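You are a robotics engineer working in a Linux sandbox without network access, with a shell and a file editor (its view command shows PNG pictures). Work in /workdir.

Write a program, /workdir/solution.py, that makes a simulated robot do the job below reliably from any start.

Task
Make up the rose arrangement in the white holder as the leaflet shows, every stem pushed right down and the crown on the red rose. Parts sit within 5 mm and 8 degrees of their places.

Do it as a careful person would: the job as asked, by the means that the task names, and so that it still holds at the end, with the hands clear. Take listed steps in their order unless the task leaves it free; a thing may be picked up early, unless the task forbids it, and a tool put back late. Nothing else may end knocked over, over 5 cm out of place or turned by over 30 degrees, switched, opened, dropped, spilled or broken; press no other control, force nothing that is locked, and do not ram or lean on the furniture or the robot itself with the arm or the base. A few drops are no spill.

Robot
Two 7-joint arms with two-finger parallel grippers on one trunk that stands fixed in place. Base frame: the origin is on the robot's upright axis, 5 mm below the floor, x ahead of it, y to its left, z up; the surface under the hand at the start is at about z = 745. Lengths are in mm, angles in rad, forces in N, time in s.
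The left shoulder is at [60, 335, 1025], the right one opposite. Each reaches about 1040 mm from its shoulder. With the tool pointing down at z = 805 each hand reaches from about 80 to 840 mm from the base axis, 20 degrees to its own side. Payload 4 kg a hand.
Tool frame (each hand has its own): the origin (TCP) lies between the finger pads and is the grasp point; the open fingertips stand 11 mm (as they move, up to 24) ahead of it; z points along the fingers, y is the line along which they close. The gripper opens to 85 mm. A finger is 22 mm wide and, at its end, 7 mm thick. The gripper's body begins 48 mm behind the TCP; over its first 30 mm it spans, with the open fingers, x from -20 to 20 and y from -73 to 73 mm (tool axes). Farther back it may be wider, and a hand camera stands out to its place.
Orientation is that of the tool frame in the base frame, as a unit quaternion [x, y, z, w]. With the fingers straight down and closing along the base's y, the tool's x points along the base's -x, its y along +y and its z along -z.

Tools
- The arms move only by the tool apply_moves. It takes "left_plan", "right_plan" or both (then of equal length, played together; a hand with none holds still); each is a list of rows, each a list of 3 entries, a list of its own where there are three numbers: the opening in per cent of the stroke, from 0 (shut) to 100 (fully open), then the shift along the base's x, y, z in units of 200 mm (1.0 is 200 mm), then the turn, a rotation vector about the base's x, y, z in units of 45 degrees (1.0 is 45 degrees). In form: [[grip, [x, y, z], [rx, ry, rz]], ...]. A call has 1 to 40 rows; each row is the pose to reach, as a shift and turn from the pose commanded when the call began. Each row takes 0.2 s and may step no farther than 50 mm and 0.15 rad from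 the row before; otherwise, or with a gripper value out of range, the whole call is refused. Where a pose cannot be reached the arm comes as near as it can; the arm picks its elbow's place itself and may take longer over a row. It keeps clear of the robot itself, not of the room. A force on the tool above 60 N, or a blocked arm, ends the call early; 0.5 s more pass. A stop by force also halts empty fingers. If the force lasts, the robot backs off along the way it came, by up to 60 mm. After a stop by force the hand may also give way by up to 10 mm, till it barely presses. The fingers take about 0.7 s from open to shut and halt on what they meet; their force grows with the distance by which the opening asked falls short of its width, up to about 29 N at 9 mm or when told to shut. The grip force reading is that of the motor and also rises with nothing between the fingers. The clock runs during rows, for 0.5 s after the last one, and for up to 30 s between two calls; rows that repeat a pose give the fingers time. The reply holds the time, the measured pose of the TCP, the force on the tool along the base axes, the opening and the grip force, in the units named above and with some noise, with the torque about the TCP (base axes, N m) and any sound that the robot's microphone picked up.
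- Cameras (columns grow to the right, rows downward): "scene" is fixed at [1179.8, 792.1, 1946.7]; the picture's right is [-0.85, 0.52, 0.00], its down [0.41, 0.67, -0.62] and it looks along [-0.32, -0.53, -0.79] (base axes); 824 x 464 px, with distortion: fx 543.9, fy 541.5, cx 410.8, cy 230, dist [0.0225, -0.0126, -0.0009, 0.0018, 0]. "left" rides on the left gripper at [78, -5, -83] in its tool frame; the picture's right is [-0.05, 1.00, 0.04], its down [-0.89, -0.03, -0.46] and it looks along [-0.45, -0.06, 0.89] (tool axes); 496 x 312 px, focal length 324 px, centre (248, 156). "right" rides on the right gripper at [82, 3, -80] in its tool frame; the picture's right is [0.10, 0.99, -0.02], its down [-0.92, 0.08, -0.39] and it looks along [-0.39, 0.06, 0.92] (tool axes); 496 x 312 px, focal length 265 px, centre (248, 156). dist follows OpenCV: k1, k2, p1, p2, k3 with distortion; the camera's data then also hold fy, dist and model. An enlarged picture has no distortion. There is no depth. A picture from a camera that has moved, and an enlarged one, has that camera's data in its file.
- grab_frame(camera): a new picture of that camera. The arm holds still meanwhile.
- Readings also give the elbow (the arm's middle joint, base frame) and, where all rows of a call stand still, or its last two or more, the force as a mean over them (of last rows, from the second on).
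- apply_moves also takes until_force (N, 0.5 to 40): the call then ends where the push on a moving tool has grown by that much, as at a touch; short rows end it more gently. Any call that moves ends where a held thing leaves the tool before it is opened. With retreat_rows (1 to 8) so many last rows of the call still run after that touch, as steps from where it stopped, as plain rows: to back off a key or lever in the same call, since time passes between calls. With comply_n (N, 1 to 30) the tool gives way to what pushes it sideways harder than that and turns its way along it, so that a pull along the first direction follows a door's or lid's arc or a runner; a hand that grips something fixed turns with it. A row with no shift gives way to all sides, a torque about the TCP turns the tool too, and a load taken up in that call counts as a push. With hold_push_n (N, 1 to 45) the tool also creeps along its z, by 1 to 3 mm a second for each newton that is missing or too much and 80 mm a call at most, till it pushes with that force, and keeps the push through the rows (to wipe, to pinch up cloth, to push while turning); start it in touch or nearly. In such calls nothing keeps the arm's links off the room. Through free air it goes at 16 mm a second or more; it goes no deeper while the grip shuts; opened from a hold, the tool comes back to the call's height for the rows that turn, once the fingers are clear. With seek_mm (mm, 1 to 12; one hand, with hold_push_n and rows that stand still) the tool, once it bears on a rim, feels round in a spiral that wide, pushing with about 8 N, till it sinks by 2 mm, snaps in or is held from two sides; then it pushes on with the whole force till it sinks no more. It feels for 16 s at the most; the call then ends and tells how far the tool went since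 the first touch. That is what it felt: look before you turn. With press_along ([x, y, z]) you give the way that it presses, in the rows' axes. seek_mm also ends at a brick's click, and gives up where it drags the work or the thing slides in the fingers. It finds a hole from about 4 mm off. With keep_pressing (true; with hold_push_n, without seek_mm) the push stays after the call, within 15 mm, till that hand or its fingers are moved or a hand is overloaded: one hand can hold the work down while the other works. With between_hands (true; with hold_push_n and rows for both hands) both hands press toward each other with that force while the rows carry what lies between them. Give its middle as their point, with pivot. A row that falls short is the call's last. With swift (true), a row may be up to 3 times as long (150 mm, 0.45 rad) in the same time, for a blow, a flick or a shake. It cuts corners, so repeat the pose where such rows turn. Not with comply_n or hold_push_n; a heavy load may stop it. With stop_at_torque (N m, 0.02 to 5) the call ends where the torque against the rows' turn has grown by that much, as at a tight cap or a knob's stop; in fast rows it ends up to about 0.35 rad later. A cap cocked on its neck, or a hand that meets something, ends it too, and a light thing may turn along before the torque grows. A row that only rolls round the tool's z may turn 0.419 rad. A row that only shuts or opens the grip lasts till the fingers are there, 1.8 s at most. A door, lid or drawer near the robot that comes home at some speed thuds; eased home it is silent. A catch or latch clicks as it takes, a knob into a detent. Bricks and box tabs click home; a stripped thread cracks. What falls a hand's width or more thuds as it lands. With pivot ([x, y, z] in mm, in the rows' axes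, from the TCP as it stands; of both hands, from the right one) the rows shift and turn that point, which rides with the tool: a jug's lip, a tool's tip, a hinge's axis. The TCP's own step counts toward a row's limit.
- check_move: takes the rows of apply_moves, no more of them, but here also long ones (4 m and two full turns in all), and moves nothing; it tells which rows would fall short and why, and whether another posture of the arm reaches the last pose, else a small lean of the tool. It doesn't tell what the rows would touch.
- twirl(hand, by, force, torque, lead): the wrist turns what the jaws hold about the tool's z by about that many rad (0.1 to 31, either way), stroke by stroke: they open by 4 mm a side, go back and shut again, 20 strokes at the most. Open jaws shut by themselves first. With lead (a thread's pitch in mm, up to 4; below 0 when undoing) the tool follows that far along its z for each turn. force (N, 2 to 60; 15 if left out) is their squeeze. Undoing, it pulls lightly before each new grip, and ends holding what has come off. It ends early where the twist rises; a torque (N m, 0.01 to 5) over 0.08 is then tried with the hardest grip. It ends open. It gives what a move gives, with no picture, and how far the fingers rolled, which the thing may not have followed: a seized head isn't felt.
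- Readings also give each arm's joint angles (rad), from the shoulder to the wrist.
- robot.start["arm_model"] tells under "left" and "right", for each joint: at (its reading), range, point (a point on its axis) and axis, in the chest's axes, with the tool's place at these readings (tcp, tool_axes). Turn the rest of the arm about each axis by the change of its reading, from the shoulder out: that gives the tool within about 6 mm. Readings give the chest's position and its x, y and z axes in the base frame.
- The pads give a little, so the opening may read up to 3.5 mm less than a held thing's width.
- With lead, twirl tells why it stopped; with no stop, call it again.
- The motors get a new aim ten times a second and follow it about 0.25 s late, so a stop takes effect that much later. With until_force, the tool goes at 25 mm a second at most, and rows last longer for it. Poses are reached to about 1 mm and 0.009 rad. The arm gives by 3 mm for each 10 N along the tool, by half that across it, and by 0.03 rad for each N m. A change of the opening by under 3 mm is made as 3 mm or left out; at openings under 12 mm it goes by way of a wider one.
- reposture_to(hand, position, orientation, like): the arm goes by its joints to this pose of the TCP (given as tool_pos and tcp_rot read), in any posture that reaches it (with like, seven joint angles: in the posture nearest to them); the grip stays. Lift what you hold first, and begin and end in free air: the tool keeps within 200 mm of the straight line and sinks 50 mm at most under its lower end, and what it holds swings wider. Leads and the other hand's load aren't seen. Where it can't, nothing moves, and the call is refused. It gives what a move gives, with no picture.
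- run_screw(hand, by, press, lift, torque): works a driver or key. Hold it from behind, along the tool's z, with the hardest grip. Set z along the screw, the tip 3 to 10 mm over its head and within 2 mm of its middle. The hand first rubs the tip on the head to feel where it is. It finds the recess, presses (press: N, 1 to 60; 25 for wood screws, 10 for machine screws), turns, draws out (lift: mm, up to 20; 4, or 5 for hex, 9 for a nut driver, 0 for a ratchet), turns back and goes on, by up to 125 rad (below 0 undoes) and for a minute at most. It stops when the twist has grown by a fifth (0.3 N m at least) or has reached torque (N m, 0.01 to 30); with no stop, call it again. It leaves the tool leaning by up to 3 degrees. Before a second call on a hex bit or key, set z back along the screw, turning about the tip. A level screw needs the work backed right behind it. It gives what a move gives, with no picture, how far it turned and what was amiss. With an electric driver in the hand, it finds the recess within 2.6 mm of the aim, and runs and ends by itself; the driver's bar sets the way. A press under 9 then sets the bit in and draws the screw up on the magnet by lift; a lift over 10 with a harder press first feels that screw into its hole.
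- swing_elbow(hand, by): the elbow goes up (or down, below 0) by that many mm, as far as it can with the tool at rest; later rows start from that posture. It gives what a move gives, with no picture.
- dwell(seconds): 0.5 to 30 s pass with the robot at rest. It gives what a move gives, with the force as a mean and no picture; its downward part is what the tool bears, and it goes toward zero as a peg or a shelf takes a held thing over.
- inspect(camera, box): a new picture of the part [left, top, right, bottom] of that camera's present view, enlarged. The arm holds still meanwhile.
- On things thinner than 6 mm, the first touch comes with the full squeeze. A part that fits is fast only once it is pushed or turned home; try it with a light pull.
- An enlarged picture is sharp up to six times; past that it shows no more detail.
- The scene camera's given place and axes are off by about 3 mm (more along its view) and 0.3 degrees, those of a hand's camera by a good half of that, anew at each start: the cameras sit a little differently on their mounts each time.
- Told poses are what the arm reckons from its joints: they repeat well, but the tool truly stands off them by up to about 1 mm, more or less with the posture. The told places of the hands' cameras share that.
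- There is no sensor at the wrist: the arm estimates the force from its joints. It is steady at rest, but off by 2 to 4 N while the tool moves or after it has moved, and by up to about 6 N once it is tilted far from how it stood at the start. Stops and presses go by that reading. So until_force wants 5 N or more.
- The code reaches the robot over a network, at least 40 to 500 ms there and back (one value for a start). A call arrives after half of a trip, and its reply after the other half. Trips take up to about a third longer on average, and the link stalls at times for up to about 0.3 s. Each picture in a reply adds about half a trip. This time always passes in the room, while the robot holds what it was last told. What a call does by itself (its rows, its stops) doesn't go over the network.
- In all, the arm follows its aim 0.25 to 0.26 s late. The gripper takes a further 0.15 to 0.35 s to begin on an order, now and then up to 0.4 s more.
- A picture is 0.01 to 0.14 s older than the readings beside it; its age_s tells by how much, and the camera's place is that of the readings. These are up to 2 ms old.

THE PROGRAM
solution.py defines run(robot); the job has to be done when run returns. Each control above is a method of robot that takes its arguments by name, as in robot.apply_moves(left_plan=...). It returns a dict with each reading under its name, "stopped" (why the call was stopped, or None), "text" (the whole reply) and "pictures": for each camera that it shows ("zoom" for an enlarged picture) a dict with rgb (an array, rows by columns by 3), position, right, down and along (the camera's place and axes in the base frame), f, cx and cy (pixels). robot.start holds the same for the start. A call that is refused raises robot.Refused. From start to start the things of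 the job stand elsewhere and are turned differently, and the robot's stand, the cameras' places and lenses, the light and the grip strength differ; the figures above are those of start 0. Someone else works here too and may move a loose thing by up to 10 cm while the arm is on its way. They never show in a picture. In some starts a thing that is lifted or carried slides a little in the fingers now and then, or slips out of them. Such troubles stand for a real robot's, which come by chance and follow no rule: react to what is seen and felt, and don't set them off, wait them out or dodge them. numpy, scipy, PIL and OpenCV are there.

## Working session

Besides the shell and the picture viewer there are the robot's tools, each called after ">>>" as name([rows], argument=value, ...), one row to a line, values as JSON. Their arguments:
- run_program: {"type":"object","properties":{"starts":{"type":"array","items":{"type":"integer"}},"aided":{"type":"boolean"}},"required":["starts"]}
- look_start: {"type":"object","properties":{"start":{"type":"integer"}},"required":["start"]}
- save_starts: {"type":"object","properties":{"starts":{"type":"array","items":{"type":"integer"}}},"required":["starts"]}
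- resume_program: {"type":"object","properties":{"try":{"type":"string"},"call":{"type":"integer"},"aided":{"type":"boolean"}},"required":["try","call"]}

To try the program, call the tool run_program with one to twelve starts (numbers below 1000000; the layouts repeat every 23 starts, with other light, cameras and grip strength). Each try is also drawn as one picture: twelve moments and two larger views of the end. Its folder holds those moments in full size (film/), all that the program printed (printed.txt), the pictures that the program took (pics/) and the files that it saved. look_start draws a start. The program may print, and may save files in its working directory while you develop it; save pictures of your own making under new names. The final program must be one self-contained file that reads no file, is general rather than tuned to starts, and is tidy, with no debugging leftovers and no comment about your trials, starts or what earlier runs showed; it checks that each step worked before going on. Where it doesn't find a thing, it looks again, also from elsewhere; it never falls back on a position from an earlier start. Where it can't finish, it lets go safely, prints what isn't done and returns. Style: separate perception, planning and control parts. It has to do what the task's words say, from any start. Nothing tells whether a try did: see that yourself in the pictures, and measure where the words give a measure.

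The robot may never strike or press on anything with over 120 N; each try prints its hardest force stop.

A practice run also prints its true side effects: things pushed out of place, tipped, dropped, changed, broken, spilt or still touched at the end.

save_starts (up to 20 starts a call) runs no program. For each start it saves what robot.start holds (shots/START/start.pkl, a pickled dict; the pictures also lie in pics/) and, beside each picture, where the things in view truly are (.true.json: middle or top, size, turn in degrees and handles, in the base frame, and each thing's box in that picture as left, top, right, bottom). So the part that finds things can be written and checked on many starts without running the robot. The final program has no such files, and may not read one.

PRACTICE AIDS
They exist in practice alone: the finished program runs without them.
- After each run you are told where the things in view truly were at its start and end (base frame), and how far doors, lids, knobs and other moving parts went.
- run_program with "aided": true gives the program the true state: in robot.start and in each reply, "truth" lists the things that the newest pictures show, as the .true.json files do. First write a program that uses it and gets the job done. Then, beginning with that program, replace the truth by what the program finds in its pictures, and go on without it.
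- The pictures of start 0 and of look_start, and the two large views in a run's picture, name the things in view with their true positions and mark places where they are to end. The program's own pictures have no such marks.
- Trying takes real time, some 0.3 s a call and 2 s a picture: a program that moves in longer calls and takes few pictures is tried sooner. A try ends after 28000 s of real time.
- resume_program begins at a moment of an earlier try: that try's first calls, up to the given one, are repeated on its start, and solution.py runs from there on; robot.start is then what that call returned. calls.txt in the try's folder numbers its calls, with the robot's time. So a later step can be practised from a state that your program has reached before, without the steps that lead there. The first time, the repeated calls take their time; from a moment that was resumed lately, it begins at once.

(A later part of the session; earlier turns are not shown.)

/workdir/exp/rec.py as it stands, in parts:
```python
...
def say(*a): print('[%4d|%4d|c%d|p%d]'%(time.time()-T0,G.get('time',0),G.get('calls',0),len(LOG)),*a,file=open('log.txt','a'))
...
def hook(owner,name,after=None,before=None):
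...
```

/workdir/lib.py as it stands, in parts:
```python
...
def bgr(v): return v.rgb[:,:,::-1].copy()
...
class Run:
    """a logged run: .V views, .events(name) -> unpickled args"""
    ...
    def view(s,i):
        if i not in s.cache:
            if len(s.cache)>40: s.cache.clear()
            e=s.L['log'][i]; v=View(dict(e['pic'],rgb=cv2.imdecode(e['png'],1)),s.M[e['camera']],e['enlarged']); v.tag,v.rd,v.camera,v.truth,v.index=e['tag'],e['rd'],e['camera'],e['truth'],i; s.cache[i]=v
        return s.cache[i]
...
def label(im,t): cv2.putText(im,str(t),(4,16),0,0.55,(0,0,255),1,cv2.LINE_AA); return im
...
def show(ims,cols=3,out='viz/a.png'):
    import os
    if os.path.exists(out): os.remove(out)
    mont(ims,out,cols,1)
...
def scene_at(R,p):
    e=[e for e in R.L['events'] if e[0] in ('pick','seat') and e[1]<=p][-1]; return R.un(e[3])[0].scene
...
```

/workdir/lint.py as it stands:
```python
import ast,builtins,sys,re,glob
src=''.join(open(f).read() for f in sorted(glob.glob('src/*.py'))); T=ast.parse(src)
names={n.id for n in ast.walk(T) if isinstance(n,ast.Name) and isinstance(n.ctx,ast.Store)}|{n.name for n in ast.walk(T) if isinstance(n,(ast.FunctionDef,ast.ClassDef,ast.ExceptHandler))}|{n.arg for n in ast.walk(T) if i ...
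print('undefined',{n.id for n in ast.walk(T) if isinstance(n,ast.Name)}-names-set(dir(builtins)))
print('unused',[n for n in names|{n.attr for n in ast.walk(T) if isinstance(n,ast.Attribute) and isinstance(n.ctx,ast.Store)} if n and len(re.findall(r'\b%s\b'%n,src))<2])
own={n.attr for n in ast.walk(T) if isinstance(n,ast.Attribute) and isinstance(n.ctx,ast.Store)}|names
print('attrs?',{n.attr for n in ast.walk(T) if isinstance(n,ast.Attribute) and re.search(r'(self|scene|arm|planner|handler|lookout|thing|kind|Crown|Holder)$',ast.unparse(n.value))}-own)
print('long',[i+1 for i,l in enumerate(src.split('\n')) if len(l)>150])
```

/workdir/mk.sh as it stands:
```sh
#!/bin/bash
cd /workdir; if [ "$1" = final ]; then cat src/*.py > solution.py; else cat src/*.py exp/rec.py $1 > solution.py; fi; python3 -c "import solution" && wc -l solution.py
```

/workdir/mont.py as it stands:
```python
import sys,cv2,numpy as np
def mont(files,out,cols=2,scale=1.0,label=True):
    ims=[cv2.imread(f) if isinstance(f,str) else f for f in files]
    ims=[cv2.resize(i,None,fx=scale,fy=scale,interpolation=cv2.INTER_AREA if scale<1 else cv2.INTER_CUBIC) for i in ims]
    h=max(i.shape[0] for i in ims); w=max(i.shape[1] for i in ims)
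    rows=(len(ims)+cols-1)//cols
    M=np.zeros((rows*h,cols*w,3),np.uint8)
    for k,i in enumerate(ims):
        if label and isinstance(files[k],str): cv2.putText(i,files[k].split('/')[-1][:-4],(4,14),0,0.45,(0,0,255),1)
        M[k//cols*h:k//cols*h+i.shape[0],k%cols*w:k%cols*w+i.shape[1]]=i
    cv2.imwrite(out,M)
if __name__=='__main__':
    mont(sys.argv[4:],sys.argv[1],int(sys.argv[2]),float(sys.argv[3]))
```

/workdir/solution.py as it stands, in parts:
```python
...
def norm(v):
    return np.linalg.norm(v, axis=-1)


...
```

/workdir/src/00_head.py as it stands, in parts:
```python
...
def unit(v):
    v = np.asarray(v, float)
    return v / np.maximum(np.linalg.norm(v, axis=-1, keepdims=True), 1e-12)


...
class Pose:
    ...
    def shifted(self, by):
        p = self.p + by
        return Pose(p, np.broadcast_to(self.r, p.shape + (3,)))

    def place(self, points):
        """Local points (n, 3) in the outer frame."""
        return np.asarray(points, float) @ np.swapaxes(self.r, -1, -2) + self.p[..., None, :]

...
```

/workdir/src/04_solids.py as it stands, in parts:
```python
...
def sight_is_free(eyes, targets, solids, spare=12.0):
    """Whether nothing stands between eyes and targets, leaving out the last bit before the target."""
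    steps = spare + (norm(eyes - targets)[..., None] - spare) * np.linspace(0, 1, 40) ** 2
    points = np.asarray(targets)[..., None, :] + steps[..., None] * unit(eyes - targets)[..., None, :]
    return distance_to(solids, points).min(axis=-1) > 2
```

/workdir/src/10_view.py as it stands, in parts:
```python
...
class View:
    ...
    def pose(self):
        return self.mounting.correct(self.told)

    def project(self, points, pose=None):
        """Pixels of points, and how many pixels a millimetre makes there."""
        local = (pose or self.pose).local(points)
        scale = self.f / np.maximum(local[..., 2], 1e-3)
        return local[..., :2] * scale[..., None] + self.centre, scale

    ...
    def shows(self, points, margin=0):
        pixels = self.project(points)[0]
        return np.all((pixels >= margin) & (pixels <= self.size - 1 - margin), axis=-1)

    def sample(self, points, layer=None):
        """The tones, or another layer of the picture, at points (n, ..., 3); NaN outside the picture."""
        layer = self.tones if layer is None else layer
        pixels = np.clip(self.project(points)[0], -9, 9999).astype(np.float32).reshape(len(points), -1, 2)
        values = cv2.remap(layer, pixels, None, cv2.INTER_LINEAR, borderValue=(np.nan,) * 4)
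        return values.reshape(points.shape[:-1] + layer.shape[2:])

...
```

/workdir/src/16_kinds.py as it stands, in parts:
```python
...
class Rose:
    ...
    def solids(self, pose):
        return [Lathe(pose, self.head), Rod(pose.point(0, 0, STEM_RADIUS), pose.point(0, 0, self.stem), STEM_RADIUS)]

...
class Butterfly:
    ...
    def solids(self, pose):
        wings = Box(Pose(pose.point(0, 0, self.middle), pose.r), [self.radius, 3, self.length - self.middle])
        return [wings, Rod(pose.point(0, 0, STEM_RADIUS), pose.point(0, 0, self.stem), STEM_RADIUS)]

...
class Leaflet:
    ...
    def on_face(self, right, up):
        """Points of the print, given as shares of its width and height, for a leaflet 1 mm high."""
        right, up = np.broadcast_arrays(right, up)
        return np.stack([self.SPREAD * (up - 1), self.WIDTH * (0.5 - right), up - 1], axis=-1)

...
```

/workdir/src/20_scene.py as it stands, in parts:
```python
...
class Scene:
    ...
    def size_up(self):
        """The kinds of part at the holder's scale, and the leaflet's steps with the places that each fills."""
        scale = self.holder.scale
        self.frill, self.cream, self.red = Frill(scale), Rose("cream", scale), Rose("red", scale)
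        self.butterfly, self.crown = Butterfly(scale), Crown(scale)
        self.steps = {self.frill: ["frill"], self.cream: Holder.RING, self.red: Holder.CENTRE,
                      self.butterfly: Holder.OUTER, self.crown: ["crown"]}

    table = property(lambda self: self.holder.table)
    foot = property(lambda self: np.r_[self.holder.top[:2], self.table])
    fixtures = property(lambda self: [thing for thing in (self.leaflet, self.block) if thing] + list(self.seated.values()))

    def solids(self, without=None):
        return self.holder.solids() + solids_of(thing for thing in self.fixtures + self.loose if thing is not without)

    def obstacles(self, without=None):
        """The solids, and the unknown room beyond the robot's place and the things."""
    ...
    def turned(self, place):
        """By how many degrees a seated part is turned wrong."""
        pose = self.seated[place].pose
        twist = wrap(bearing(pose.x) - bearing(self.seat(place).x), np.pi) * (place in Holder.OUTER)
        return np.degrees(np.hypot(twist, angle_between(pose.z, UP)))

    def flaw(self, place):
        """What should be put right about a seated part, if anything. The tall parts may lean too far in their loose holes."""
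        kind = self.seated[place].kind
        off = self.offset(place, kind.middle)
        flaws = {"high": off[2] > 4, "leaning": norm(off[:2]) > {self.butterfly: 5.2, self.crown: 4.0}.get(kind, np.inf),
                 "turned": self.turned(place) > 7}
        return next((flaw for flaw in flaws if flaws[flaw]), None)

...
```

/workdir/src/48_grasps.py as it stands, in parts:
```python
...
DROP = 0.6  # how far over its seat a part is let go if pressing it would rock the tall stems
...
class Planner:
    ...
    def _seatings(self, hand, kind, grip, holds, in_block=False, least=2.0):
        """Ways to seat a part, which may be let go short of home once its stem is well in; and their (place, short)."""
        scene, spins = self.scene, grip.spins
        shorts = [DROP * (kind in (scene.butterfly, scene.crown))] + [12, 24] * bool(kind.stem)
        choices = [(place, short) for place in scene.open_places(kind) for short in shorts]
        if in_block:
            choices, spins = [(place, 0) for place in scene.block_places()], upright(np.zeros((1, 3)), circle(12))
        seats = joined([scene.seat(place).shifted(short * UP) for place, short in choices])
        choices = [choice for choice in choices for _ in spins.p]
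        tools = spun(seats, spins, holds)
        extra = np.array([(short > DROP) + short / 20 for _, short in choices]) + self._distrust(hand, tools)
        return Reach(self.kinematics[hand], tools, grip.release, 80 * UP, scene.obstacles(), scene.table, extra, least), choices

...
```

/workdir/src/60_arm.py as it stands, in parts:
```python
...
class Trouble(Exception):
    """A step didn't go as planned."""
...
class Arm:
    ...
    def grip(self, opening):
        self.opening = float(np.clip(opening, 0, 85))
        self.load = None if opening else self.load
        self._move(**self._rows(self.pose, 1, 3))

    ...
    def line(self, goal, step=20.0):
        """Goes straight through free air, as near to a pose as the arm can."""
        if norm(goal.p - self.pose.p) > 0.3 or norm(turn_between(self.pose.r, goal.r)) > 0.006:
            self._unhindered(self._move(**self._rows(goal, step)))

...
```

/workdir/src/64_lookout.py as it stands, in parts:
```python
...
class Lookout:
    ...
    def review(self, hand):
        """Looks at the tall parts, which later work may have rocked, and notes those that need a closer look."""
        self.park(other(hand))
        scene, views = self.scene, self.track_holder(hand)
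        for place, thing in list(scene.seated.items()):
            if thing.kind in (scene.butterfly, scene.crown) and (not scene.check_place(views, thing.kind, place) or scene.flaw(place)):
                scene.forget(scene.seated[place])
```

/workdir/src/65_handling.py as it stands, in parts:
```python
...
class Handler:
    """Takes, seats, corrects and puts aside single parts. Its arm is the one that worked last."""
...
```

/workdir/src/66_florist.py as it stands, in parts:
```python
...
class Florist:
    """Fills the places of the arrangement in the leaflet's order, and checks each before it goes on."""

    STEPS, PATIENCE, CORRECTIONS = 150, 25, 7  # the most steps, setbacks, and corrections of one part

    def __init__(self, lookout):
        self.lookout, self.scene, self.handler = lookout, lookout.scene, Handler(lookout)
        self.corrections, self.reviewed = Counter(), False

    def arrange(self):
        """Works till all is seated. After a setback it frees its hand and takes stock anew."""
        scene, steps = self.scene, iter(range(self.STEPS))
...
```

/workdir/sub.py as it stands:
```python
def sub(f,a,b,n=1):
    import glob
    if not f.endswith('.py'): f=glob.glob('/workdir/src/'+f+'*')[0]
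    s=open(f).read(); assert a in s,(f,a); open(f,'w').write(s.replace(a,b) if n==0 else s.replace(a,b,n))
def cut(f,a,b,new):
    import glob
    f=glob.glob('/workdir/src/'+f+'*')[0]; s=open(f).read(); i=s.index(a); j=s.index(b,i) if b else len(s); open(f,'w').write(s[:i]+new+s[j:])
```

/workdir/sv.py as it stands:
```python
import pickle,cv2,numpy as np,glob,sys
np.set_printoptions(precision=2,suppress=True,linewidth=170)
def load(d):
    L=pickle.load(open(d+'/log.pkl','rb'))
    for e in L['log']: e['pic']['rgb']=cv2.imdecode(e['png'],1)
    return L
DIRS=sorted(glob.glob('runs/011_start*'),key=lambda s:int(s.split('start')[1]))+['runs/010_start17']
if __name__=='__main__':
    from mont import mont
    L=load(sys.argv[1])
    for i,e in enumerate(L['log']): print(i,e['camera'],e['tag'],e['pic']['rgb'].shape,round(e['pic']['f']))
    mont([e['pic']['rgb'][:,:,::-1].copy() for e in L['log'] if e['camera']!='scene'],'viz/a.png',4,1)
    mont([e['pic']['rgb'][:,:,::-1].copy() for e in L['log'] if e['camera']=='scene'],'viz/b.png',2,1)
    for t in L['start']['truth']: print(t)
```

>>> run_program(starts=[113,114,115,116,117,118,119,120,121,122], aided=false)

```text
start 113: the program ran to its end; ended at 1995 s after 1035 calls; force stops 0; side effects: none; picture: runs/027_start113/film.png
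truly, at the start (base frame, mm): flower holder middle [740.0, -82.0, 792.0], turned -149.0 degrees; pleated frill middle [935.0, 134.0, 775.0], turned 38.0 degrees; cream stem rose middle [615.0, -78.0, 763.0], turned -145.0 degrees; cream stem rose middle [434.0, -155.0, 783.0], turned 62.0 degrees; cream stem rose middle [635.0, -162.0, 763.0], turned 39.0 degrees; cream stem rose middle [527.0, -214.0, 793.0], turned 155.0 degrees; cream stem rose middle [589.0, -254.0, 793.0], turned -122.0 degrees; cream stem rose middle [525.0, -289.0, 793.0], turned -64.0 degrees; red stem rose middle [459.0, -248.0, 805.0], turned -144.0 degrees; butterfly pick middle [642.0, -297.0, 817.0], turned -152.0 degrees; butterfly pick middle [582.0, -323.0, 816.0], turned -152.0 degrees; butterfly pick middle [516.0, -363.0, 817.0], turned -152.0 degrees; little crown middle [581.0, 83.0, 751.0], turned 1.0 degrees; stem block middle [537.0, -237.0, 760.0], turned -152.0 degrees
truly, at the end (base frame, mm): flower holder middle [740.0, -82.0, 792.0], turned -149.0 degrees; pleated frill middle [739.0, -82.0, 849.0], turned 17.0 degrees; cream stem rose middle [788.0, -53.0, 846.0], turned 124.0 degrees; cream stem rose middle [691.0, -112.0, 846.0], turned 85.0 degrees; cream stem rose middle [789.0, -109.0, 846.0], turned 156.0 degrees; cream stem rose middle [742.0, -139.0, 846.0], turned -141.0 degrees; cream stem rose middle [692.0, -55.0, 846.0], turned -109.0 degrees; cream stem rose middle [739.0, -27.0, 846.0], turned -40.0 degrees; red stem rose middle [739.0, -84.0, 859.0], turned 111.0 degrees; butterfly pick middle [774.0, -23.0, 870.0], turned 150.0 degrees; butterfly pick middle [776.0, -141.0, 870.0], turned 31.0 degrees; butterfly pick middle [676.0, -84.0,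 870.0], turned 89.0 degrees; little crown middle [737.0, -84.0, 915.0], turned 151.0 degrees
The arrangement is complete.

start 114: the program ran to its end; ended at 1151 s after 640 calls; force stops 0; side effects: none; picture: runs/027_start114/film.png
truly, at the start (base frame, mm): flower holder middle [553.0, 169.0, 797.0], turned 160.0 degrees; pleated frill middle [590.0, 455.0, 781.0], turned 128.0 degrees; cream stem rose middle [426.0, 95.0, 769.0], turned 143.0 degrees; cream stem rose middle [430.0, -157.0, 770.0], turned 102.0 degrees; cream stem rose middle [609.0, 18.0, 797.0], turned 171.0 degrees; cream stem rose middle [620.0, -54.0, 797.0], turned -120.0 degrees; cream stem rose middle [678.0, -9.0, 797.0], turned -31.0 degrees; cream stem rose middle [686.0, -77.0, 797.0], turned 20.0 degrees; red stem rose middle [623.0, -221.0, 769.0], turned 151.0 degrees; butterfly pick middle [724.0, 34.0, 820.0], turned -82.0 degrees; butterfly pick middle [733.0, -32.0, 820.0], turned -82.0 degrees; butterfly pick middle [742.0, -98.0, 820.0], turned -82.0 degrees; little crown middle [394.0, 182.0, 758.0], turned 148.0 degrees; stem block middle [642.0, -49.0, 767.0], turned -82.0 degrees
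truly, at the end (base frame, mm): flower holder middle [554.0, 169.0, 797.0], turned 160.0 degrees; pleated frill middle [554.0, 169.0, 850.0], turned 98.0 degrees; cream stem rose middle [593.0, 202.0, 848.0], turned 64.0 degrees; cream stem rose middle [545.0, 222.0, 848.0], turned 54.0 degrees; cream stem rose middle [505.0, 185.0, 848.0], turned -155.0 degrees; cream stem rose middle [604.0, 151.0, 848.0], turned -77.0 degrees; cream stem rose middle [564.0, 118.0, 848.0], turned 12.0 degrees; cream stem rose middle [512.0, 135.0, 848.0], turned 32.0 degrees; red stem rose middle [555.0, 170.0, 860.0], turned 138.0 degrees; butterfly pick middle [615.0, 176.0, 870.0], turned -80.0 degrees; butterfly pick middle [512.0, 218.0, 870.0], turned -140.0 degrees; butterfly pick middle [532.0, 108.0, 870.0], turned -21.0 degrees; little crown middle [554.0, 171.0, 913.0], turned -35.0 degrees
Setback: the cream rose isn't seen where it was.
The arrangement is complete.

start 115: the program ran to its end; ended at 1019 s after 601 calls; force stops 0; side effects: none; picture: runs/027_start115/film.png
truly, at the start (base frame, mm): flower holder middle [701.0, 57.0, 795.0], turned -56.0 degrees; pleated frill middle [858.0, 329.0, 778.0], turned -150.0 degrees; cream stem rose middle [396.0, -123.0, 767.0], turned 24.0 degrees; cream stem rose middle [417.0, -298.0, 767.0], turned -133.0 degrees; cream stem rose middle [665.0, -29.0, 783.0], turned -179.0 degrees; cream stem rose middle [581.0, -195.0, 795.0], turned 162.0 degrees; cream stem rose middle [651.0, -195.0, 795.0], turned -63.0 degrees; cream stem rose middle [619.0, -256.0, 795.0], turned -6.0 degrees; red stem rose middle [548.0, -258.0, 808.0], turned -111.0 degrees; butterfly pick middle [720.0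, -192.0, 818.0], turned -118.0 degrees; butterfly pick middle [688.0, -253.0, 818.0], turned -118.0 degrees; butterfly pick middle [656.0, -313.0, 818.0], turned -118.0 degrees; little crown middle [727.0, 223.0, 756.0], turned -138.0 degrees; stem block middle [599.0, -206.0, 764.0], turned -118.0 degrees
truly, at the end (base frame, mm): flower holder middle [703.0, 55.0, 795.0], turned -55.0 degrees; pleated frill middle [704.0, 54.0, 849.0], turned -168.0 degrees; cream stem rose middle [680.0, 6.0, 846.0], turned 65.0 degrees; cream stem rose middle [757.0, 58.0, 846.0], turned -128.0 degrees; cream stem rose middle [725.0, 103.0, 846.0], turned -177.0 degrees; cream stem rose middle [672.0, 98.0, 846.0], turned -96.0 degrees; cream stem rose middle [650.0, 50.0, 846.0], turned -10.0 degrees; cream stem rose middle [734.0, 12.0, 846.0], turned 41.0 degrees; red stem rose middle [701.0, 54.0, 859.0], turned -56.0 degrees; butterfly pick middle [645.0, 80.0, 869.0], turned -117.0 degrees; butterfly pick middle [707.0, -10.0, 869.0], turned -176.0 degrees; butterfly pick middle [756.0, 93.0, 869.0], turned -56.0 degrees; little crown middle [701.0, 53.0, 913.0], turned -70.0 degrees
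The arrangement is complete.

start 116: the program ran to its end; ended at 1265 s after 716 calls; force stops 0; side effects: none; picture: runs/027_start116/film.png
truly, at the start (base frame, mm): flower holder middle [530.0, 117.0, 791.0], turned -50.0 degrees; pleated frill middle [460.0, 409.0, 775.0], turned -118.0 degrees; cream stem rose middle [400.0, -77.0, 792.0], turned 99.0 degrees; cream stem rose middle [383.0, -166.0, 783.0], turned 128.0 degrees; cream stem rose middle [460.0, -32.0, 792.0], turned -148.0 degrees; cream stem rose middle [472.0, -105.0, 792.0], turned -95.0 degrees; cream stem rose middle [528.0, -54.0, 792.0], turned -63.0 degrees; cream stem rose middle [588.0, -248.0, 763.0], turned -101.0 degrees; red stem rose middle [458.0, -272.0, 763.0], turned -91.0 degrees; butterfly pick middle [583.0, -11.0, 816.0], turned -81.0 degrees; butterfly pick middle [594.0, -80.0, 816.0], turned -81.0 degrees; butterfly pick middle [605.0, -149.0, 816.0], turned -81.0 degrees; little crown middle [343.0, 134.0, 751.0], turned -75.0 degrees; stem block middle [494.0, -99.0, 760.0], turned -81.0 degrees
truly, at the end (base frame, mm): flower holder middle [530.0, 117.0, 791.0], turned -50.0 degrees; pleated frill middle [530.0, 119.0, 847.0], turned -139.0 degrees; cream stem rose middle [510.0, 64.0, 844.0], turned 170.0 degrees; cream stem rose middle [548.0, 166.0, 844.0], turned 153.0 degrees; cream stem rose middle [476.0, 105.0, 844.0], turned -147.0 degrees; cream stem rose middle [582.0, 127.0, 844.0], turned -104.0 degrees; cream stem rose middle [563.0, 75.0, 844.0], turned -81.0 degrees; cream stem rose middle [495.0, 157.0, 844.0], turned 95.0 degrees; red stem rose middle [529.0, 118.0, 857.0], turned -177.0 degrees; butterfly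 pick middle [581.0, 158.0, 868.0], turned -52.0 degrees; butterfly pick middle [466.0, 139.0, 868.0], turned -110.0 degrees; butterfly pick middle [542.0, 50.0, 868.0], turned 10.0 degrees; little crown middle [531.0, 118.0, 912.0], turned -20.0 degrees
Setback: a pose is out of the left arm's reach.
Setback: the butterfly has slipped out of the left hand.
The arrangement is complete.

start 117: the program ran to its end; ended at 918 s after 525 calls; force stops 0; side effects: none; picture: runs/027_start117/film.png
truly, at the start (base frame, mm): flower holder middle [652.0, 287.0, 794.0], turned 123.0 degrees; pleated frill middle [812.0, 531.0, 778.0], turned -151.0 degrees; cream stem rose middle [464.0, 159.0, 767.0], turned 112.0 degrees; cream stem rose middle [329.0, 38.0, 767.0], turned 88.0 degrees; cream stem rose middle [564.0, 1.0, 794.0], turned -170.0 degrees; cream stem rose middle [537.0, -59.0, 794.0], turned 173.0 degrees; cream stem rose middle [604.0, -55.0, 794.0], turned -85.0 degrees; cream stem rose middle [578.0, -118.0, 794.0], turned -12.0 degrees; red stem rose middle [509.0, -124.0, 806.0], turned -106.0 degrees; butterfly pick middle [670.0, -42.0, 817.0], turned -114.0 degrees; butterfly pick middle [642.0, -103.0, 817.0], turned -114.0 degrees; butterfly pick middle [615.0, -164.0, 817.0], turned -114.0 degrees; little crown middle [514.0, 356.0, 755.0], turned -62.0 degrees
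truly, at the end (base frame, mm): flower holder middle [652.0, 287.0, 794.0], turned 123.0 degrees; pleated frill middle [652.0, 288.0, 847.0], turned 179.0 degrees; cream stem rose middle [630.0, 241.0, 844.0], turned 138.0 degrees; cream stem rose middle [679.0, 242.0, 844.0], turned 121.0 degrees; cream stem rose middle [602.0, 284.0, 844.0], turned -123.0 degrees; cream stem rose middle [705.0, 291.0, 844.0], turned -160.0 degrees; cream stem rose middle [675.0, 332.0, 844.0], turned -9.0 degrees; cream stem rose middle [624.0, 329.0, 844.0], turned 35.0 degrees; red stem rose middle [653.0, 286.0, 856.0], turned -157.0 degrees; butterfly pick middle [650.0, 347.0, 867.0], turned 3.0 degrees; butterfly pick middle [599.0, 252.0, 867.0], turned -57.0 degrees; butterfly pick middle [709.0, 257.0, 867.0], turned 63.0 degrees; little crown middle [653.0, 285.0, 909.0], turned 108.0 degrees
The arrangement is complete.

start 118: the program ran to its end; ended at 877 s after 577 calls; force stops 0; side effects: none; picture: runs/027_start118/film.png
truly, at the start (base frame, mm): flower holder middle [552.0, 387.0, 788.0], turned 3.0 degrees; pleated frill middle [611.0, 651.0, 770.0], turned 99.0 degrees; cream stem rose middle [394.0, 192.0, 788.0], turned 94.0 degrees; cream stem rose middle [384.0, 115.0, 788.0], turned 153.0 degrees; cream stem rose middle [463.0, 218.0, 788.0], turned 177.0 degrees; cream stem rose middle [456.0, 147.0, 788.0], turned -98.0 degrees; cream stem rose middle [522.0, 172.0, 788.0], turned -74.0 degrees; cream stem rose middle [761.0, 135.0, 759.0], turned -168.0 degrees; red stem rose middle [474.0, -10.0, 759.0], turned -58.0 degrees; butterfly pick middle [590.0, 204.0, 812.0], turned -97.0 degrees; butterfly pick middle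 [581.0, 133.0, 812.0], turned -97.0 degrees; butterfly pick middle [572.0, 63.0, 812.0], turned -97.0 degrees; little crown middle [374.0, 365.0, 747.0], turned -136.0 degrees; stem block middle [478.0, 142.0, 756.0], turned -97.0 degrees
truly, at the end (base frame, mm): flower holder middle [552.0, 387.0, 788.0], turned 3.0 degrees; pleated frill middle [552.0, 386.0, 844.0], turned 100.0 degrees; cream stem rose middle [609.0, 391.0, 841.0], turned 84.0 degrees; cream stem rose middle [523.0, 433.0, 841.0], turned -158.0 degrees; cream stem rose middle [496.0, 385.0, 841.0], turned -155.0 degrees; cream stem rose middle [583.0, 342.0, 841.0], turned -89.0 degrees; cream stem rose middle [577.0, 435.0, 841.0], turned 5.0 degrees; cream stem rose middle [528.0, 337.0, 841.0], turned 178.0 degrees; red stem rose middle [554.0, 387.0, 854.0], turned 0.0 degrees; butterfly pick middle [550.0, 455.0, 865.0], turned -177.0 degrees; butterfly pick middle [613.0, 356.0, 865.0], turned -116.0 degrees; butterfly pick middle [495.0, 350.0, 865.0], turned -57.0 degrees; little crown middle [555.0, 387.0, 910.0], turned -12.0 degrees
The arrangement is complete.

start 119: the program ran to its end; ended at 1431 s after 942 calls; force stops 0; side effects: none; picture: runs/027_start119/film.png
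truly, at the start (base frame, mm): flower holder middle [418.0, 486.0, 786.0], turned 127.0 degrees; pleated frill middle [466.0, 734.0, 769.0], turned 101.0 degrees; cream stem rose middle [250.0, 394.0, 759.0], turned -5.0 degrees; cream stem rose middle [238.0, 137.0, 759.0], turned -50.0 degrees; cream stem rose middle [396.0, 295.0, 759.0], turned -100.0 degrees; cream stem rose middle [384.0, 154.0, 786.0], turned -148.0 degrees; cream stem rose middle [451.0, 183.0, 786.0], turned -42.0 degrees; cream stem rose middle [440.0, 115.0, 786.0], turned 32.0 degrees; red stem rose middle [378.0, 84.0, 798.0], turned -89.0 degrees; butterfly pick middle [506.0, 209.0, 808.0], turned -97.0 degrees; butterfly pick middle [498.0, 142.0, 808.0], turned -97.0 degrees; butterfly pick middle [491.0, 75.0, 808.0], turned -97.0 degrees; little crown middle [274.0, 645.0, 747.0], turned -133.0 degrees; stem block middle [406.0, 153.0, 755.0], turned -97.0 degrees
truly, at the end (base frame, mm): flower holder middle [416.0, 479.0, 786.0], turned 127.0 degrees; pleated frill middle [417.0, 479.0, 839.0], turned 110.0 degrees; cream stem rose middle [468.0, 487.0, 837.0], turned 169.0 degrees; cream stem rose middle [384.0, 520.0, 837.0], turned -176.0 degrees; cream stem rose middle [446.0, 438.0, 837.0], turned -179.0 degrees; cream stem rose middle [435.0, 527.0, 837.0], turned -126.0 degrees; cream stem rose middle [397.0, 432.0, 837.0], turned 22.0 degrees; cream stem rose middle [364.0, 474.0, 837.0], turned 143.0 degrees; red stem rose middle [418.0, 478.0, 849.0], turned -98.0 degrees; butterfly pick middle [413.0, 543.0, 859.0], turned 7.0 degrees; butterfly pick middle [472.0, 453.0, 859.0], turned -112.0 degrees; butterfly pick middle [366.0, 436.0, 859.0], turned -54.0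 degrees; little crown middle [419.0, 478.0, 902.0], turned -54.0 degrees
The arrangement is complete.

start 120: the program ran to its end; ended at 1286 s after 702 calls; force stops 0; side effects: none; picture: runs/027_start120/film.png
truly, at the start (base frame, mm): flower holder middle [526.0, 107.0, 794.0], turned -93.0 degrees; pleated frill middle [447.0, 352.0, 778.0], turned 8.0 degrees; cream stem rose middle [343.0, 54.0, 767.0], turned -98.0 degrees; cream stem rose middle [423.0, -167.0, 767.0], turned -14.0 degrees; cream stem rose middle [559.0, -74.0, 795.0], turned -133.0 degrees; cream stem rose middle [549.0, -143.0, 795.0], turned -135.0 degrees; cream stem rose middle [614.0, -115.0, 795.0], turned -165.0 degrees; cream stem rose middle [608.0, -186.0, 795.0], turned 21.0 degrees; red stem rose middle [541.0, -212.0, 807.0], turned -57.0 degrees; butterfly pick middle [675.0, -96.0, 817.0], turned -96.0 degrees; butterfly pick middle [662.0, -156.0, 817.0], turned -96.0 degrees; butterfly pick middle [661.0, -228.0, 817.0], turned -96.0 degrees; little crown middle [364.0, 193.0, 756.0], turned 33.0 degrees; stem block middle [573.0, -147.0, 764.0], turned -96.0 degrees
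truly, at the end (base frame, mm): flower holder middle [528.0, 108.0, 794.0], turned -94.0 degrees; pleated frill middle [529.0, 108.0, 847.0], turned 58.0 degrees; cream stem rose middle [573.0, 130.0, 845.0], turned -173.0 degrees; cream stem rose middle [570.0, 77.0, 845.0], turned -151.0 degrees; cream stem rose middle [480.0, 84.0, 845.0], turned -120.0 degrees; cream stem rose middle [525.0, 55.0, 845.0], turned -102.0 degrees; cream stem rose middle [530.0, 160.0, 845.0], turned -152.0 degrees; cream stem rose middle [485.0, 135.0, 845.0], turned 103.0 degrees; red stem rose middle [526.0, 108.0, 857.0], turned -58.0 degrees; butterfly pick middle [594.0, 108.0, 867.0], turned -95.0 degrees; butterfly pick middle [492.0, 55.0, 867.0], turned -34.0 degrees; butterfly pick middle [502.0, 162.0, 867.0], turned -155.0 degrees; little crown middle [526.0, 107.0, 909.0], turned -4.0 degrees
Setback: the frill isn't seen where it was.
The arrangement is complete.

start 121: the program ran to its end; ended at 1193 s after 616 calls; force stops 0; side effects: none; picture: runs/027_start121/film.png
truly, at the start (base frame, mm): flower holder middle [688.0, 222.0, 795.0], turned -63.0 degrees; pleated frill middle [818.0, 505.0, 779.0], turned -34.0 degrees; cream stem rose middle [369.0, 100.0, 768.0], turned -26.0 degrees; cream stem rose middle [319.0, -18.0, 768.0], turned -163.0 degrees; cream stem rose middle [575.0, 98.0, 796.0], turned 159.0 degrees; cream stem rose middle [533.0, 44.0, 796.0], turned -165.0 degrees; cream stem rose middle [604.0, 33.0, 796.0], turned -66.0 degrees; cream stem rose middle [561.0, -22.0, 796.0], turned -69.0 degrees; red stem rose middle [477.0, -115.0, 768.0], turned -108.0 degrees; butterfly pick middle [667.0, 30.0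, 818.0], turned -126.0 degrees; butterfly pick middle [634.0, -24.0, 819.0], turned -126.0 degrees; butterfly pick middle [593.0, -78.0, 819.0], turned -126.0 degrees; little crown middle [536.0, 316.0, 756.0], turned 76.0 degrees; stem block middle [552.0, 29.0, 765.0], turned -126.0 degrees
truly, at the end (base frame, mm): flower holder middle [687.0, 223.0, 795.0], turned -62.0 degrees; pleated frill middle [687.0, 224.0, 849.0], turned -54.0 degrees; cream stem rose middle [715.0, 266.0, 847.0], turned 119.0 degrees; cream stem rose middle [659.0, 177.0, 847.0], turned 132.0 degrees; cream stem rose middle [635.0, 225.0, 847.0], turned -165.0 degrees; cream stem rose middle [739.0, 221.0, 847.0], turned -131.0 degrees; cream stem rose middle [711.0, 177.0, 847.0], turned -50.0 degrees; cream stem rose middle [663.0, 268.0, 847.0], turned -16.0 degrees; red stem rose middle [687.0, 222.0, 859.0], turned 49.0 degrees; butterfly pick middle [631.0, 256.0, 869.0], turned -125.0 degrees; butterfly pick middle [685.0, 157.0, 869.0], turned 178.0 degrees; butterfly pick middle [744.0, 253.0, 869.0], turned 117.0 degrees; little crown middle [687.0, 221.0, 912.0], turned 57.0 degrees
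Setback: the red rose has slipped out of the left hand.
The arrangement is complete.

start 122: the program ran to its end; ended at 981 s after 567 calls; force stops 0; side effects: none; picture: runs/027_start122/film.png
truly, at the start (base frame, mm): flower holder middle [684.0, 145.0, 789.0], turned -18.0 degrees; pleated frill middle [862.0, 364.0, 771.0], turned -144.0 degrees; cream stem rose middle [703.0, 13.0, 753.0], turned -102.0 degrees; cream stem rose middle [348.0, -49.0, 760.0], turned 25.0 degrees; cream stem rose middle [798.0, -23.0, 759.0], turned 93.0 degrees; cream stem rose middle [530.0, -94.0, 789.0], turned -153.0 degrees; cream stem rose middle [605.0, -111.0, 789.0], turned -78.0 degrees; cream stem rose middle [555.0, -164.0, 789.0], turned -29.0 degrees; red stem rose middle [459.0, -155.0, 783.0], turned -97.0 degrees; butterfly pick middle [669.0, -131.0, 813.0], turned -133.0 degrees; butterfly pick middle [621.0, -183.0, 813.0], turned -133.0 degrees; butterfly pick middle [572.0, -235.0, 813.0], turned -133.0 degrees; little crown middle [577.0, 300.0, 748.0], turned -33.0 degrees; stem block middle [548.0, -109.0, 757.0], turned -133.0 degrees
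truly, at the end (base frame, mm): flower holder middle [684.0, 145.0, 789.0], turned -19.0 degrees; pleated frill middle [684.0, 146.0, 845.0], turned -155.0 degrees; cream stem rose middle [726.0, 180.0, 842.0], turned 124.0 degrees; cream stem rose middle [672.0, 197.0, 842.0], turned 171.0 degrees; cream stem rose middle [643.0, 107.0, 842.0], turned -65.0 degrees; cream stem rose middle [633.0, 163.0, 842.0], turned 40.0 degrees; cream stem rose middle [695.0, 91.0, 842.0], turned -33.0 degrees; cream stem rose middle [736.0, 126.0, 842.0], turned -9.0 degrees; red stem rose middle [682.0, 144.0, 855.0], turned -76.0 degrees; butterfly pick middle [727.0, 94.0, 866.0], turned -138.0 degrees; butterfly pick middle [705.0, 210.0, 866.0], turned 161.0 degrees; butterfly pick middle [617.0, 130.0, 866.0], turned -80.0 degrees; little crown middle [682.0, 143.0, 911.0], turned 40.0 degrees
The arrangement is complete.
```

```bash
cd /workdir && cp solution.py solution_027.py && cat > m.py <<'EOF'
"""offsets from printed end positions: start | holder x y z yaw | frill xyz | cream z, 6 xy | red xyz | butterfly z, 3 x y yaw | crown xyz"""
import sys,numpy as np
for l in sys.stdin:
    n,h,f,c,r,b,k=[np.array(x.split(),float) for x in l.split('|')]
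    s=(k[2]-h[2]+b[0]-h[2]+r[2]-h[2])/(118.05+74.55+64.15); y=np.radians(h[3]); hd=lambda a:np.c_[np.cos(a),np.sin(a)]
    d=lambda p,R,A,z:np.hypot(np.linalg.norm(p[:2]-h[:2]-s*R*hd(y+np.radians(A)),axis=1),p[2]-h[2]-s*z)
    B=b[1:].reshape(3,3); A=np.array([90,210,330]); D=[d(np.r_[p[:2],b[0]],65.3,A,74.55) for p in B]
    print(int(n[0]),'frill %.1f'%d(f,0,[0],54.5)[0],'cream %.1f'%max(d(np.r_[p,c[0]],53,range(0,360,60),51.85).min() for p in c[1:].reshape(6,2)),'red %.1f'%d(r,0,[0],64.15)[0],
      'but',*['%.1f/%d'%(e.min(),(p[2]-h[3]-A[e.argmin()])%180-90) for e,p in zip(D,B)],'crown %.1f'%d(k,0,[0],118.05)[0])
EOF
python3 m.py <<'EOF'
113|740 -82 792 -149|739 -82 849|846 788 -53 691 -112 789 -109 742 -139 692 -55 739 -27|739 -84 859|870 774 -23 150 776 -141 31 676 -84 89|737 -84 915
114|554 169 797 160|554 169 850|848 593 202 545 222 505 185 604 151 564 118 512 135|555 170 860|870 615 176 -80 512 218 -140 532 108 -21|554 171 913
115|703 55 795 -55|704 54 849|846 680 6 757 58 725 103 672 98 650 50 734 12|701 54 859|869 645 80 -117 707 -10 -176 756 93 -56|701 53 913
116|530 117 791 -50|530 119 847|844 510 64 548 166 476 105 582 127 563 75 495 157|529 118 857|868 581 158 -52 466 139 -110 542 50 10|531 118 912
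117|652 287 794 123|652 288 847|844 630 241 679 242 602 284 705 291 675 332 624 329|653 286 856|867 650 347 3 599 252 -57 709 257 63|653 285 909
118|552 387 788 3|552 386 844|841 609 391 523 433 496 385 583 342 577 435 528 337|554 387 854|865 550 455 -177 613 356 -116 495 350 -57|555 387 910
119|416 479 786 127|417 479 839|837 468 487 384 520 446 438 435 527 397 432 364 474|418 478 849|859 413 543 7 472 453 -112 366 436 -54|419 478 902
120|528 108 794 -94|529 108 847|845 573 130 570 77 480 84 525 55 530 160 485 135|526 108 857|867 594 108 -95 492 55 -34 502 162 -155|526 107 909
121|687 223 795 -62|687 224 849|847 715 266 659 177 635 225 739 221 711 177 663 268|687 222 859|869 631 256 -125 685 157 178 744 253 117|687 221 912
122|684 145 789 -19|684 146 845|842 726 180 672 197 643 107 633 163 695 91 736 126|682 144 855|866 727 94 -138 705 210 161 617 130 -80|682 143 911
EOF
```

```text
113 frill 1.0 cream 2.2 red 2.2 but 1.2/-1 1.1/0 4.2/-2 crown 3.6
114 frill 0.5 cream 2.2 red 1.4 but 4.6/0 0.8/0 0.8/-1 crown 2.0
115 frill 1.5 cream 2.2 red 2.2 but 2.7/-2 1.7/-1 0.8/-1 crown 2.8
116 frill 2.0 cream 2.6 red 1.4 but 2.2/-2 1.4/0 1.0/0 crown 1.5
117 frill 1.0 cream 2.1 red 1.5 but 3.8/0 0.6/0 1.3/0 crown 2.2
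118 frill 1.0 cream 2.7 red 2.0 but 1.7/0 1.0/1 0.6/0 crown 3.0
119 frill 1.1 cream 1.7 red 2.2 but 4.8/0 3.2/1 4.6/-1 crown 3.2
120 frill 1.0 cream 2.3 red 2.0 but 5.0/-1 0.3/0 3.9/-1 crown 2.3
121 frill 1.0 cream 1.7 red 1.0 but 1.7/-3 1.2/0 0.5/-1 crown 2.0
122 frill 1.0 cream 2.4 red 2.2 but 1.2/1 1.6/0 2.3/-1 crown 2.8
```

View /workdir/runs/027_start120/film.png

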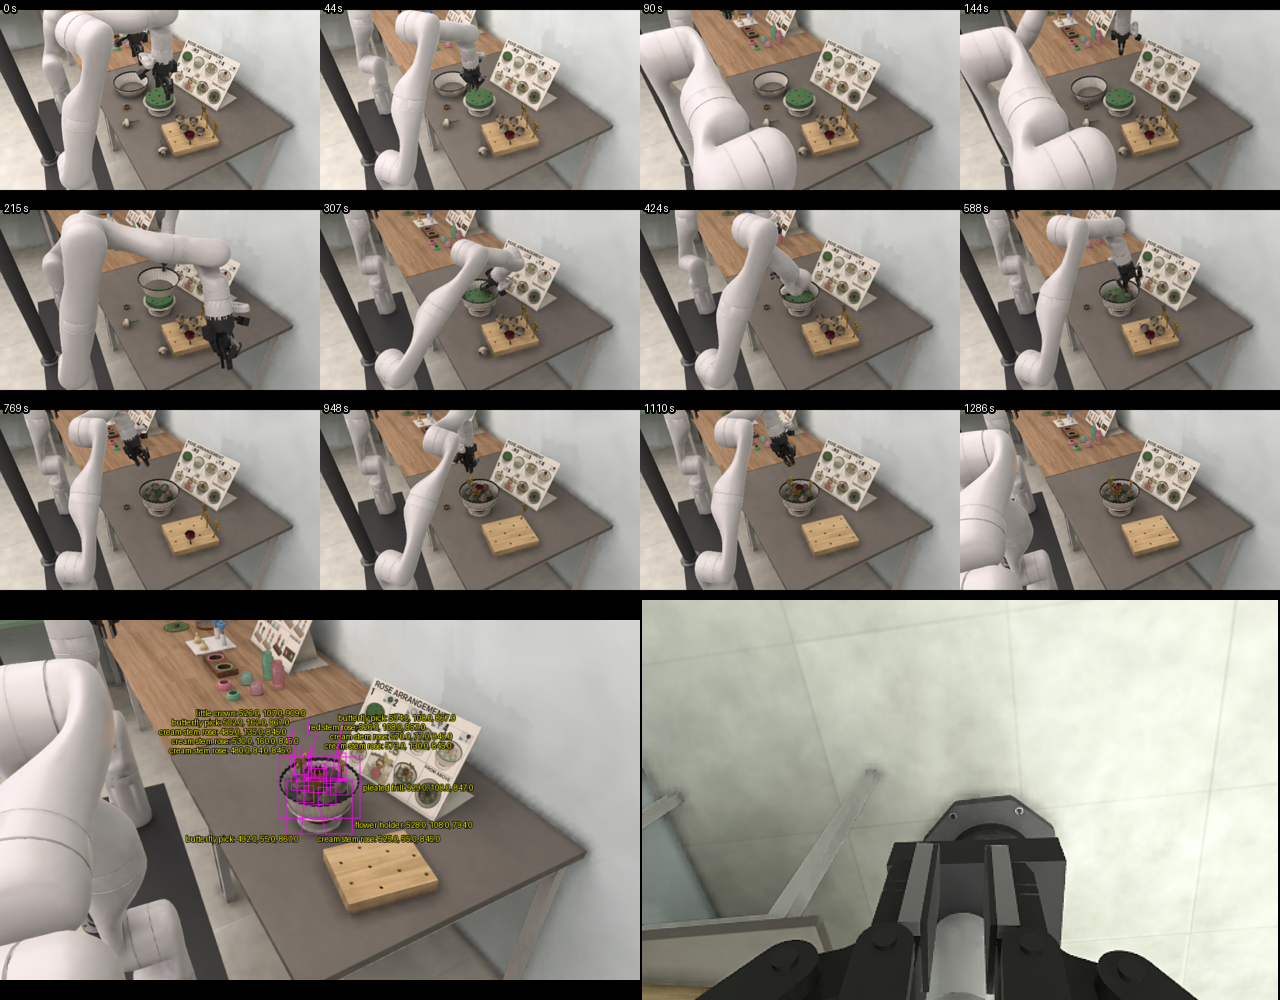

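```bash
cd /workdir && cat > lf.py <<'EOF'
from lib import *
import glob
ims=[]
for d in sorted(glob.glob('runs/02[456]_start*')):
    R=Run(d); S=scene_at(R,60); L=S.leaflet; h=L.pose.p[2]-S.table
    u,r=np.mgrid[1:0:230j,0:1:320j]; P=L.pose.place(h*L.kind.on_face(r,u).reshape(-1,3)).reshape(230,320,3); C=P[::57,::79].reshape(-1,3); n=unit(np.cross(P[0,-1]-P[0,0],P[0,0]-P[-1,0]))
    best=(0,0)
    for i,e in enumerate(R.L['log'][:70]):
        v=R.view(i); q=v.shows(C).mean()**6*v.project(C)[1].mean()*max(0,unit(v.pose.p-C.mean(0))@n)**.5*(v.shows(C).mean()>.7)*sight_is_free(v.pose.p,C,S.holder.solids()).mean()
        best=max(best,(q,i))
    v=R.view(best[1]); ims.append(label(np.nan_to_num(v.sample(P,bgr(v).astype(np.float32))).astype(np.uint8),d[-3:]))
show(ims[:20],5)
EOF
python3 lf.py 2>&1 | tail -3
```

```text
(no output)
```

View /workdir/viz/a.png

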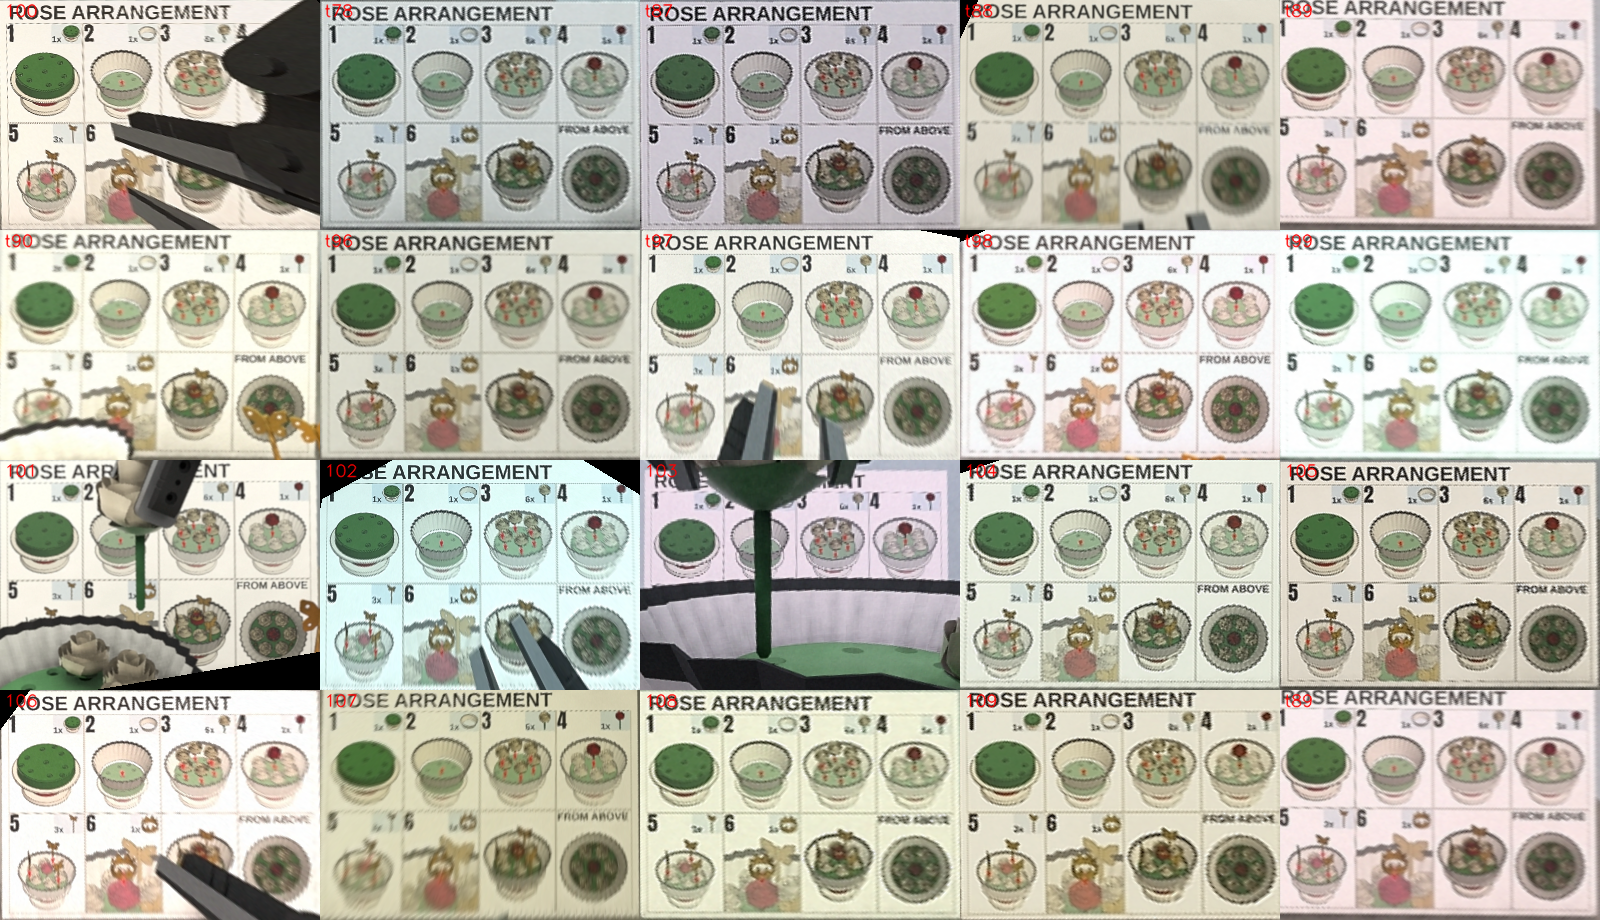

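```bash
cd /workdir && cat > t_lim.py <<'EOF'
import t_check as T, glob, numpy as np
from multiprocessing import Pool
if __name__=='__main__':
    with Pool(2) as P: B=sum(P.map(T.job,sorted(glob.glob('runs/02[3456]_start*'))),[])
    A=np.array([(b[3],b[4],b[-1]) for b in B])
    for lo in np.arange(2,7.1,.5):
        a=A[(A[:,0]>=lo)&(A[:,0]<lo+.5)]; print(lo,len(a),'true',np.percentile(a[:,1],[0,50,90,100]).round(1),'tilts',np.bincount(a[:,2].astype(int)))
EOF
python3 t_lim.py | head -12
```

```text
2.0 44 true [0.4 1.7 2.3 3.8] tilts [13 29  2]
2.5 27 true [0.5 1.9 3.1 3.5] tilts [ 6 18  3]
3.0 13 true [1.4 2.7 3.3 3.5] tilts [0 7 6]
3.5 10 true [2.1 3.  4.6 4.8] tilts [0 2 8]
4.0 13 true [1.4 4.6 5.1 5.3] tilts [1 1 9 2]
4.5 16 true [3.6 5.  6.  6.4] tilts [ 0  0  4 12]
5.0 22 true [3.8 5.2 6.3 6.4] tilts [ 0  0  3 17  2]
5.5 23 true [3.8 5.8 6.6 6.6] tilts [ 0  0  2 11 10]
6.0 34 true [3.8 6.3 7.  7.9] tilts [ 0  0  2 11 21]
6.5 46 true [4.9 6.5 7.3 8.2] tilts [ 0  0  0  8 35  3]
7.0 31 true [5.8 7.1 7.5 8.2] tilts [ 0  0  0  0 28  3]
```

```bash
cd /workdir && python3 - <<'EOF'
from sub import *
cut('20','''        flaws = {"high"''','''        return next((flaw''','''        flaws = {"high": off[2] > 4, "leaning": kind in self.tall and norm(off[:2]) > 3.8, "turned": self.turned(place) > 7}
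''')
sub('20','''    table = property(''','''    tall = property(lambda self: (self.butterfly, self.crown))
    table = property(''')
sub('64','thing.kind in (scene.butterfly, scene.crown)','thing.kind in scene.tall')
sub('48','(kind in (scene.butterfly, scene.crown))','(kind in scene.tall)')
sub('66','150, 25, 7','200, 25, 9')
EOF
cat > exp/drops.py <<'EOF'

Florist.PATIENCE=16
DROPS=Counter(); RND=np.random.default_rng()
def _take(self,things,_old=Handler.take):
    pick=_old(self,things)
    if pick and self.arm.load:
        k=pick.thing.kind.name
        if DROPS[k]<{'butterfly':2,'crown':1}.get(k,0) and (pick.thing.stands or k=='crown'):
            DROPS[k]+=1; arm=self.arm
            arm.line(arm.pose.shifted([RND.normal()*3,RND.normal()*3,RND.uniform(-10,30)]),8); say('! DROP',k)
            arm.grip(arm.width+12); raise Trouble('dropped for practice')
    return pick
Handler.take=_take
hook(Handler,'straighten',before=lambda h,p:say('STRAIGHTEN',p))
EOF
./mk.sh exp/drops.py; python3 lint.py
```

```text
2567 solution.py
undefined set()
unused ['__getitem__', '__matmul__']
attrs? set()
long []
```

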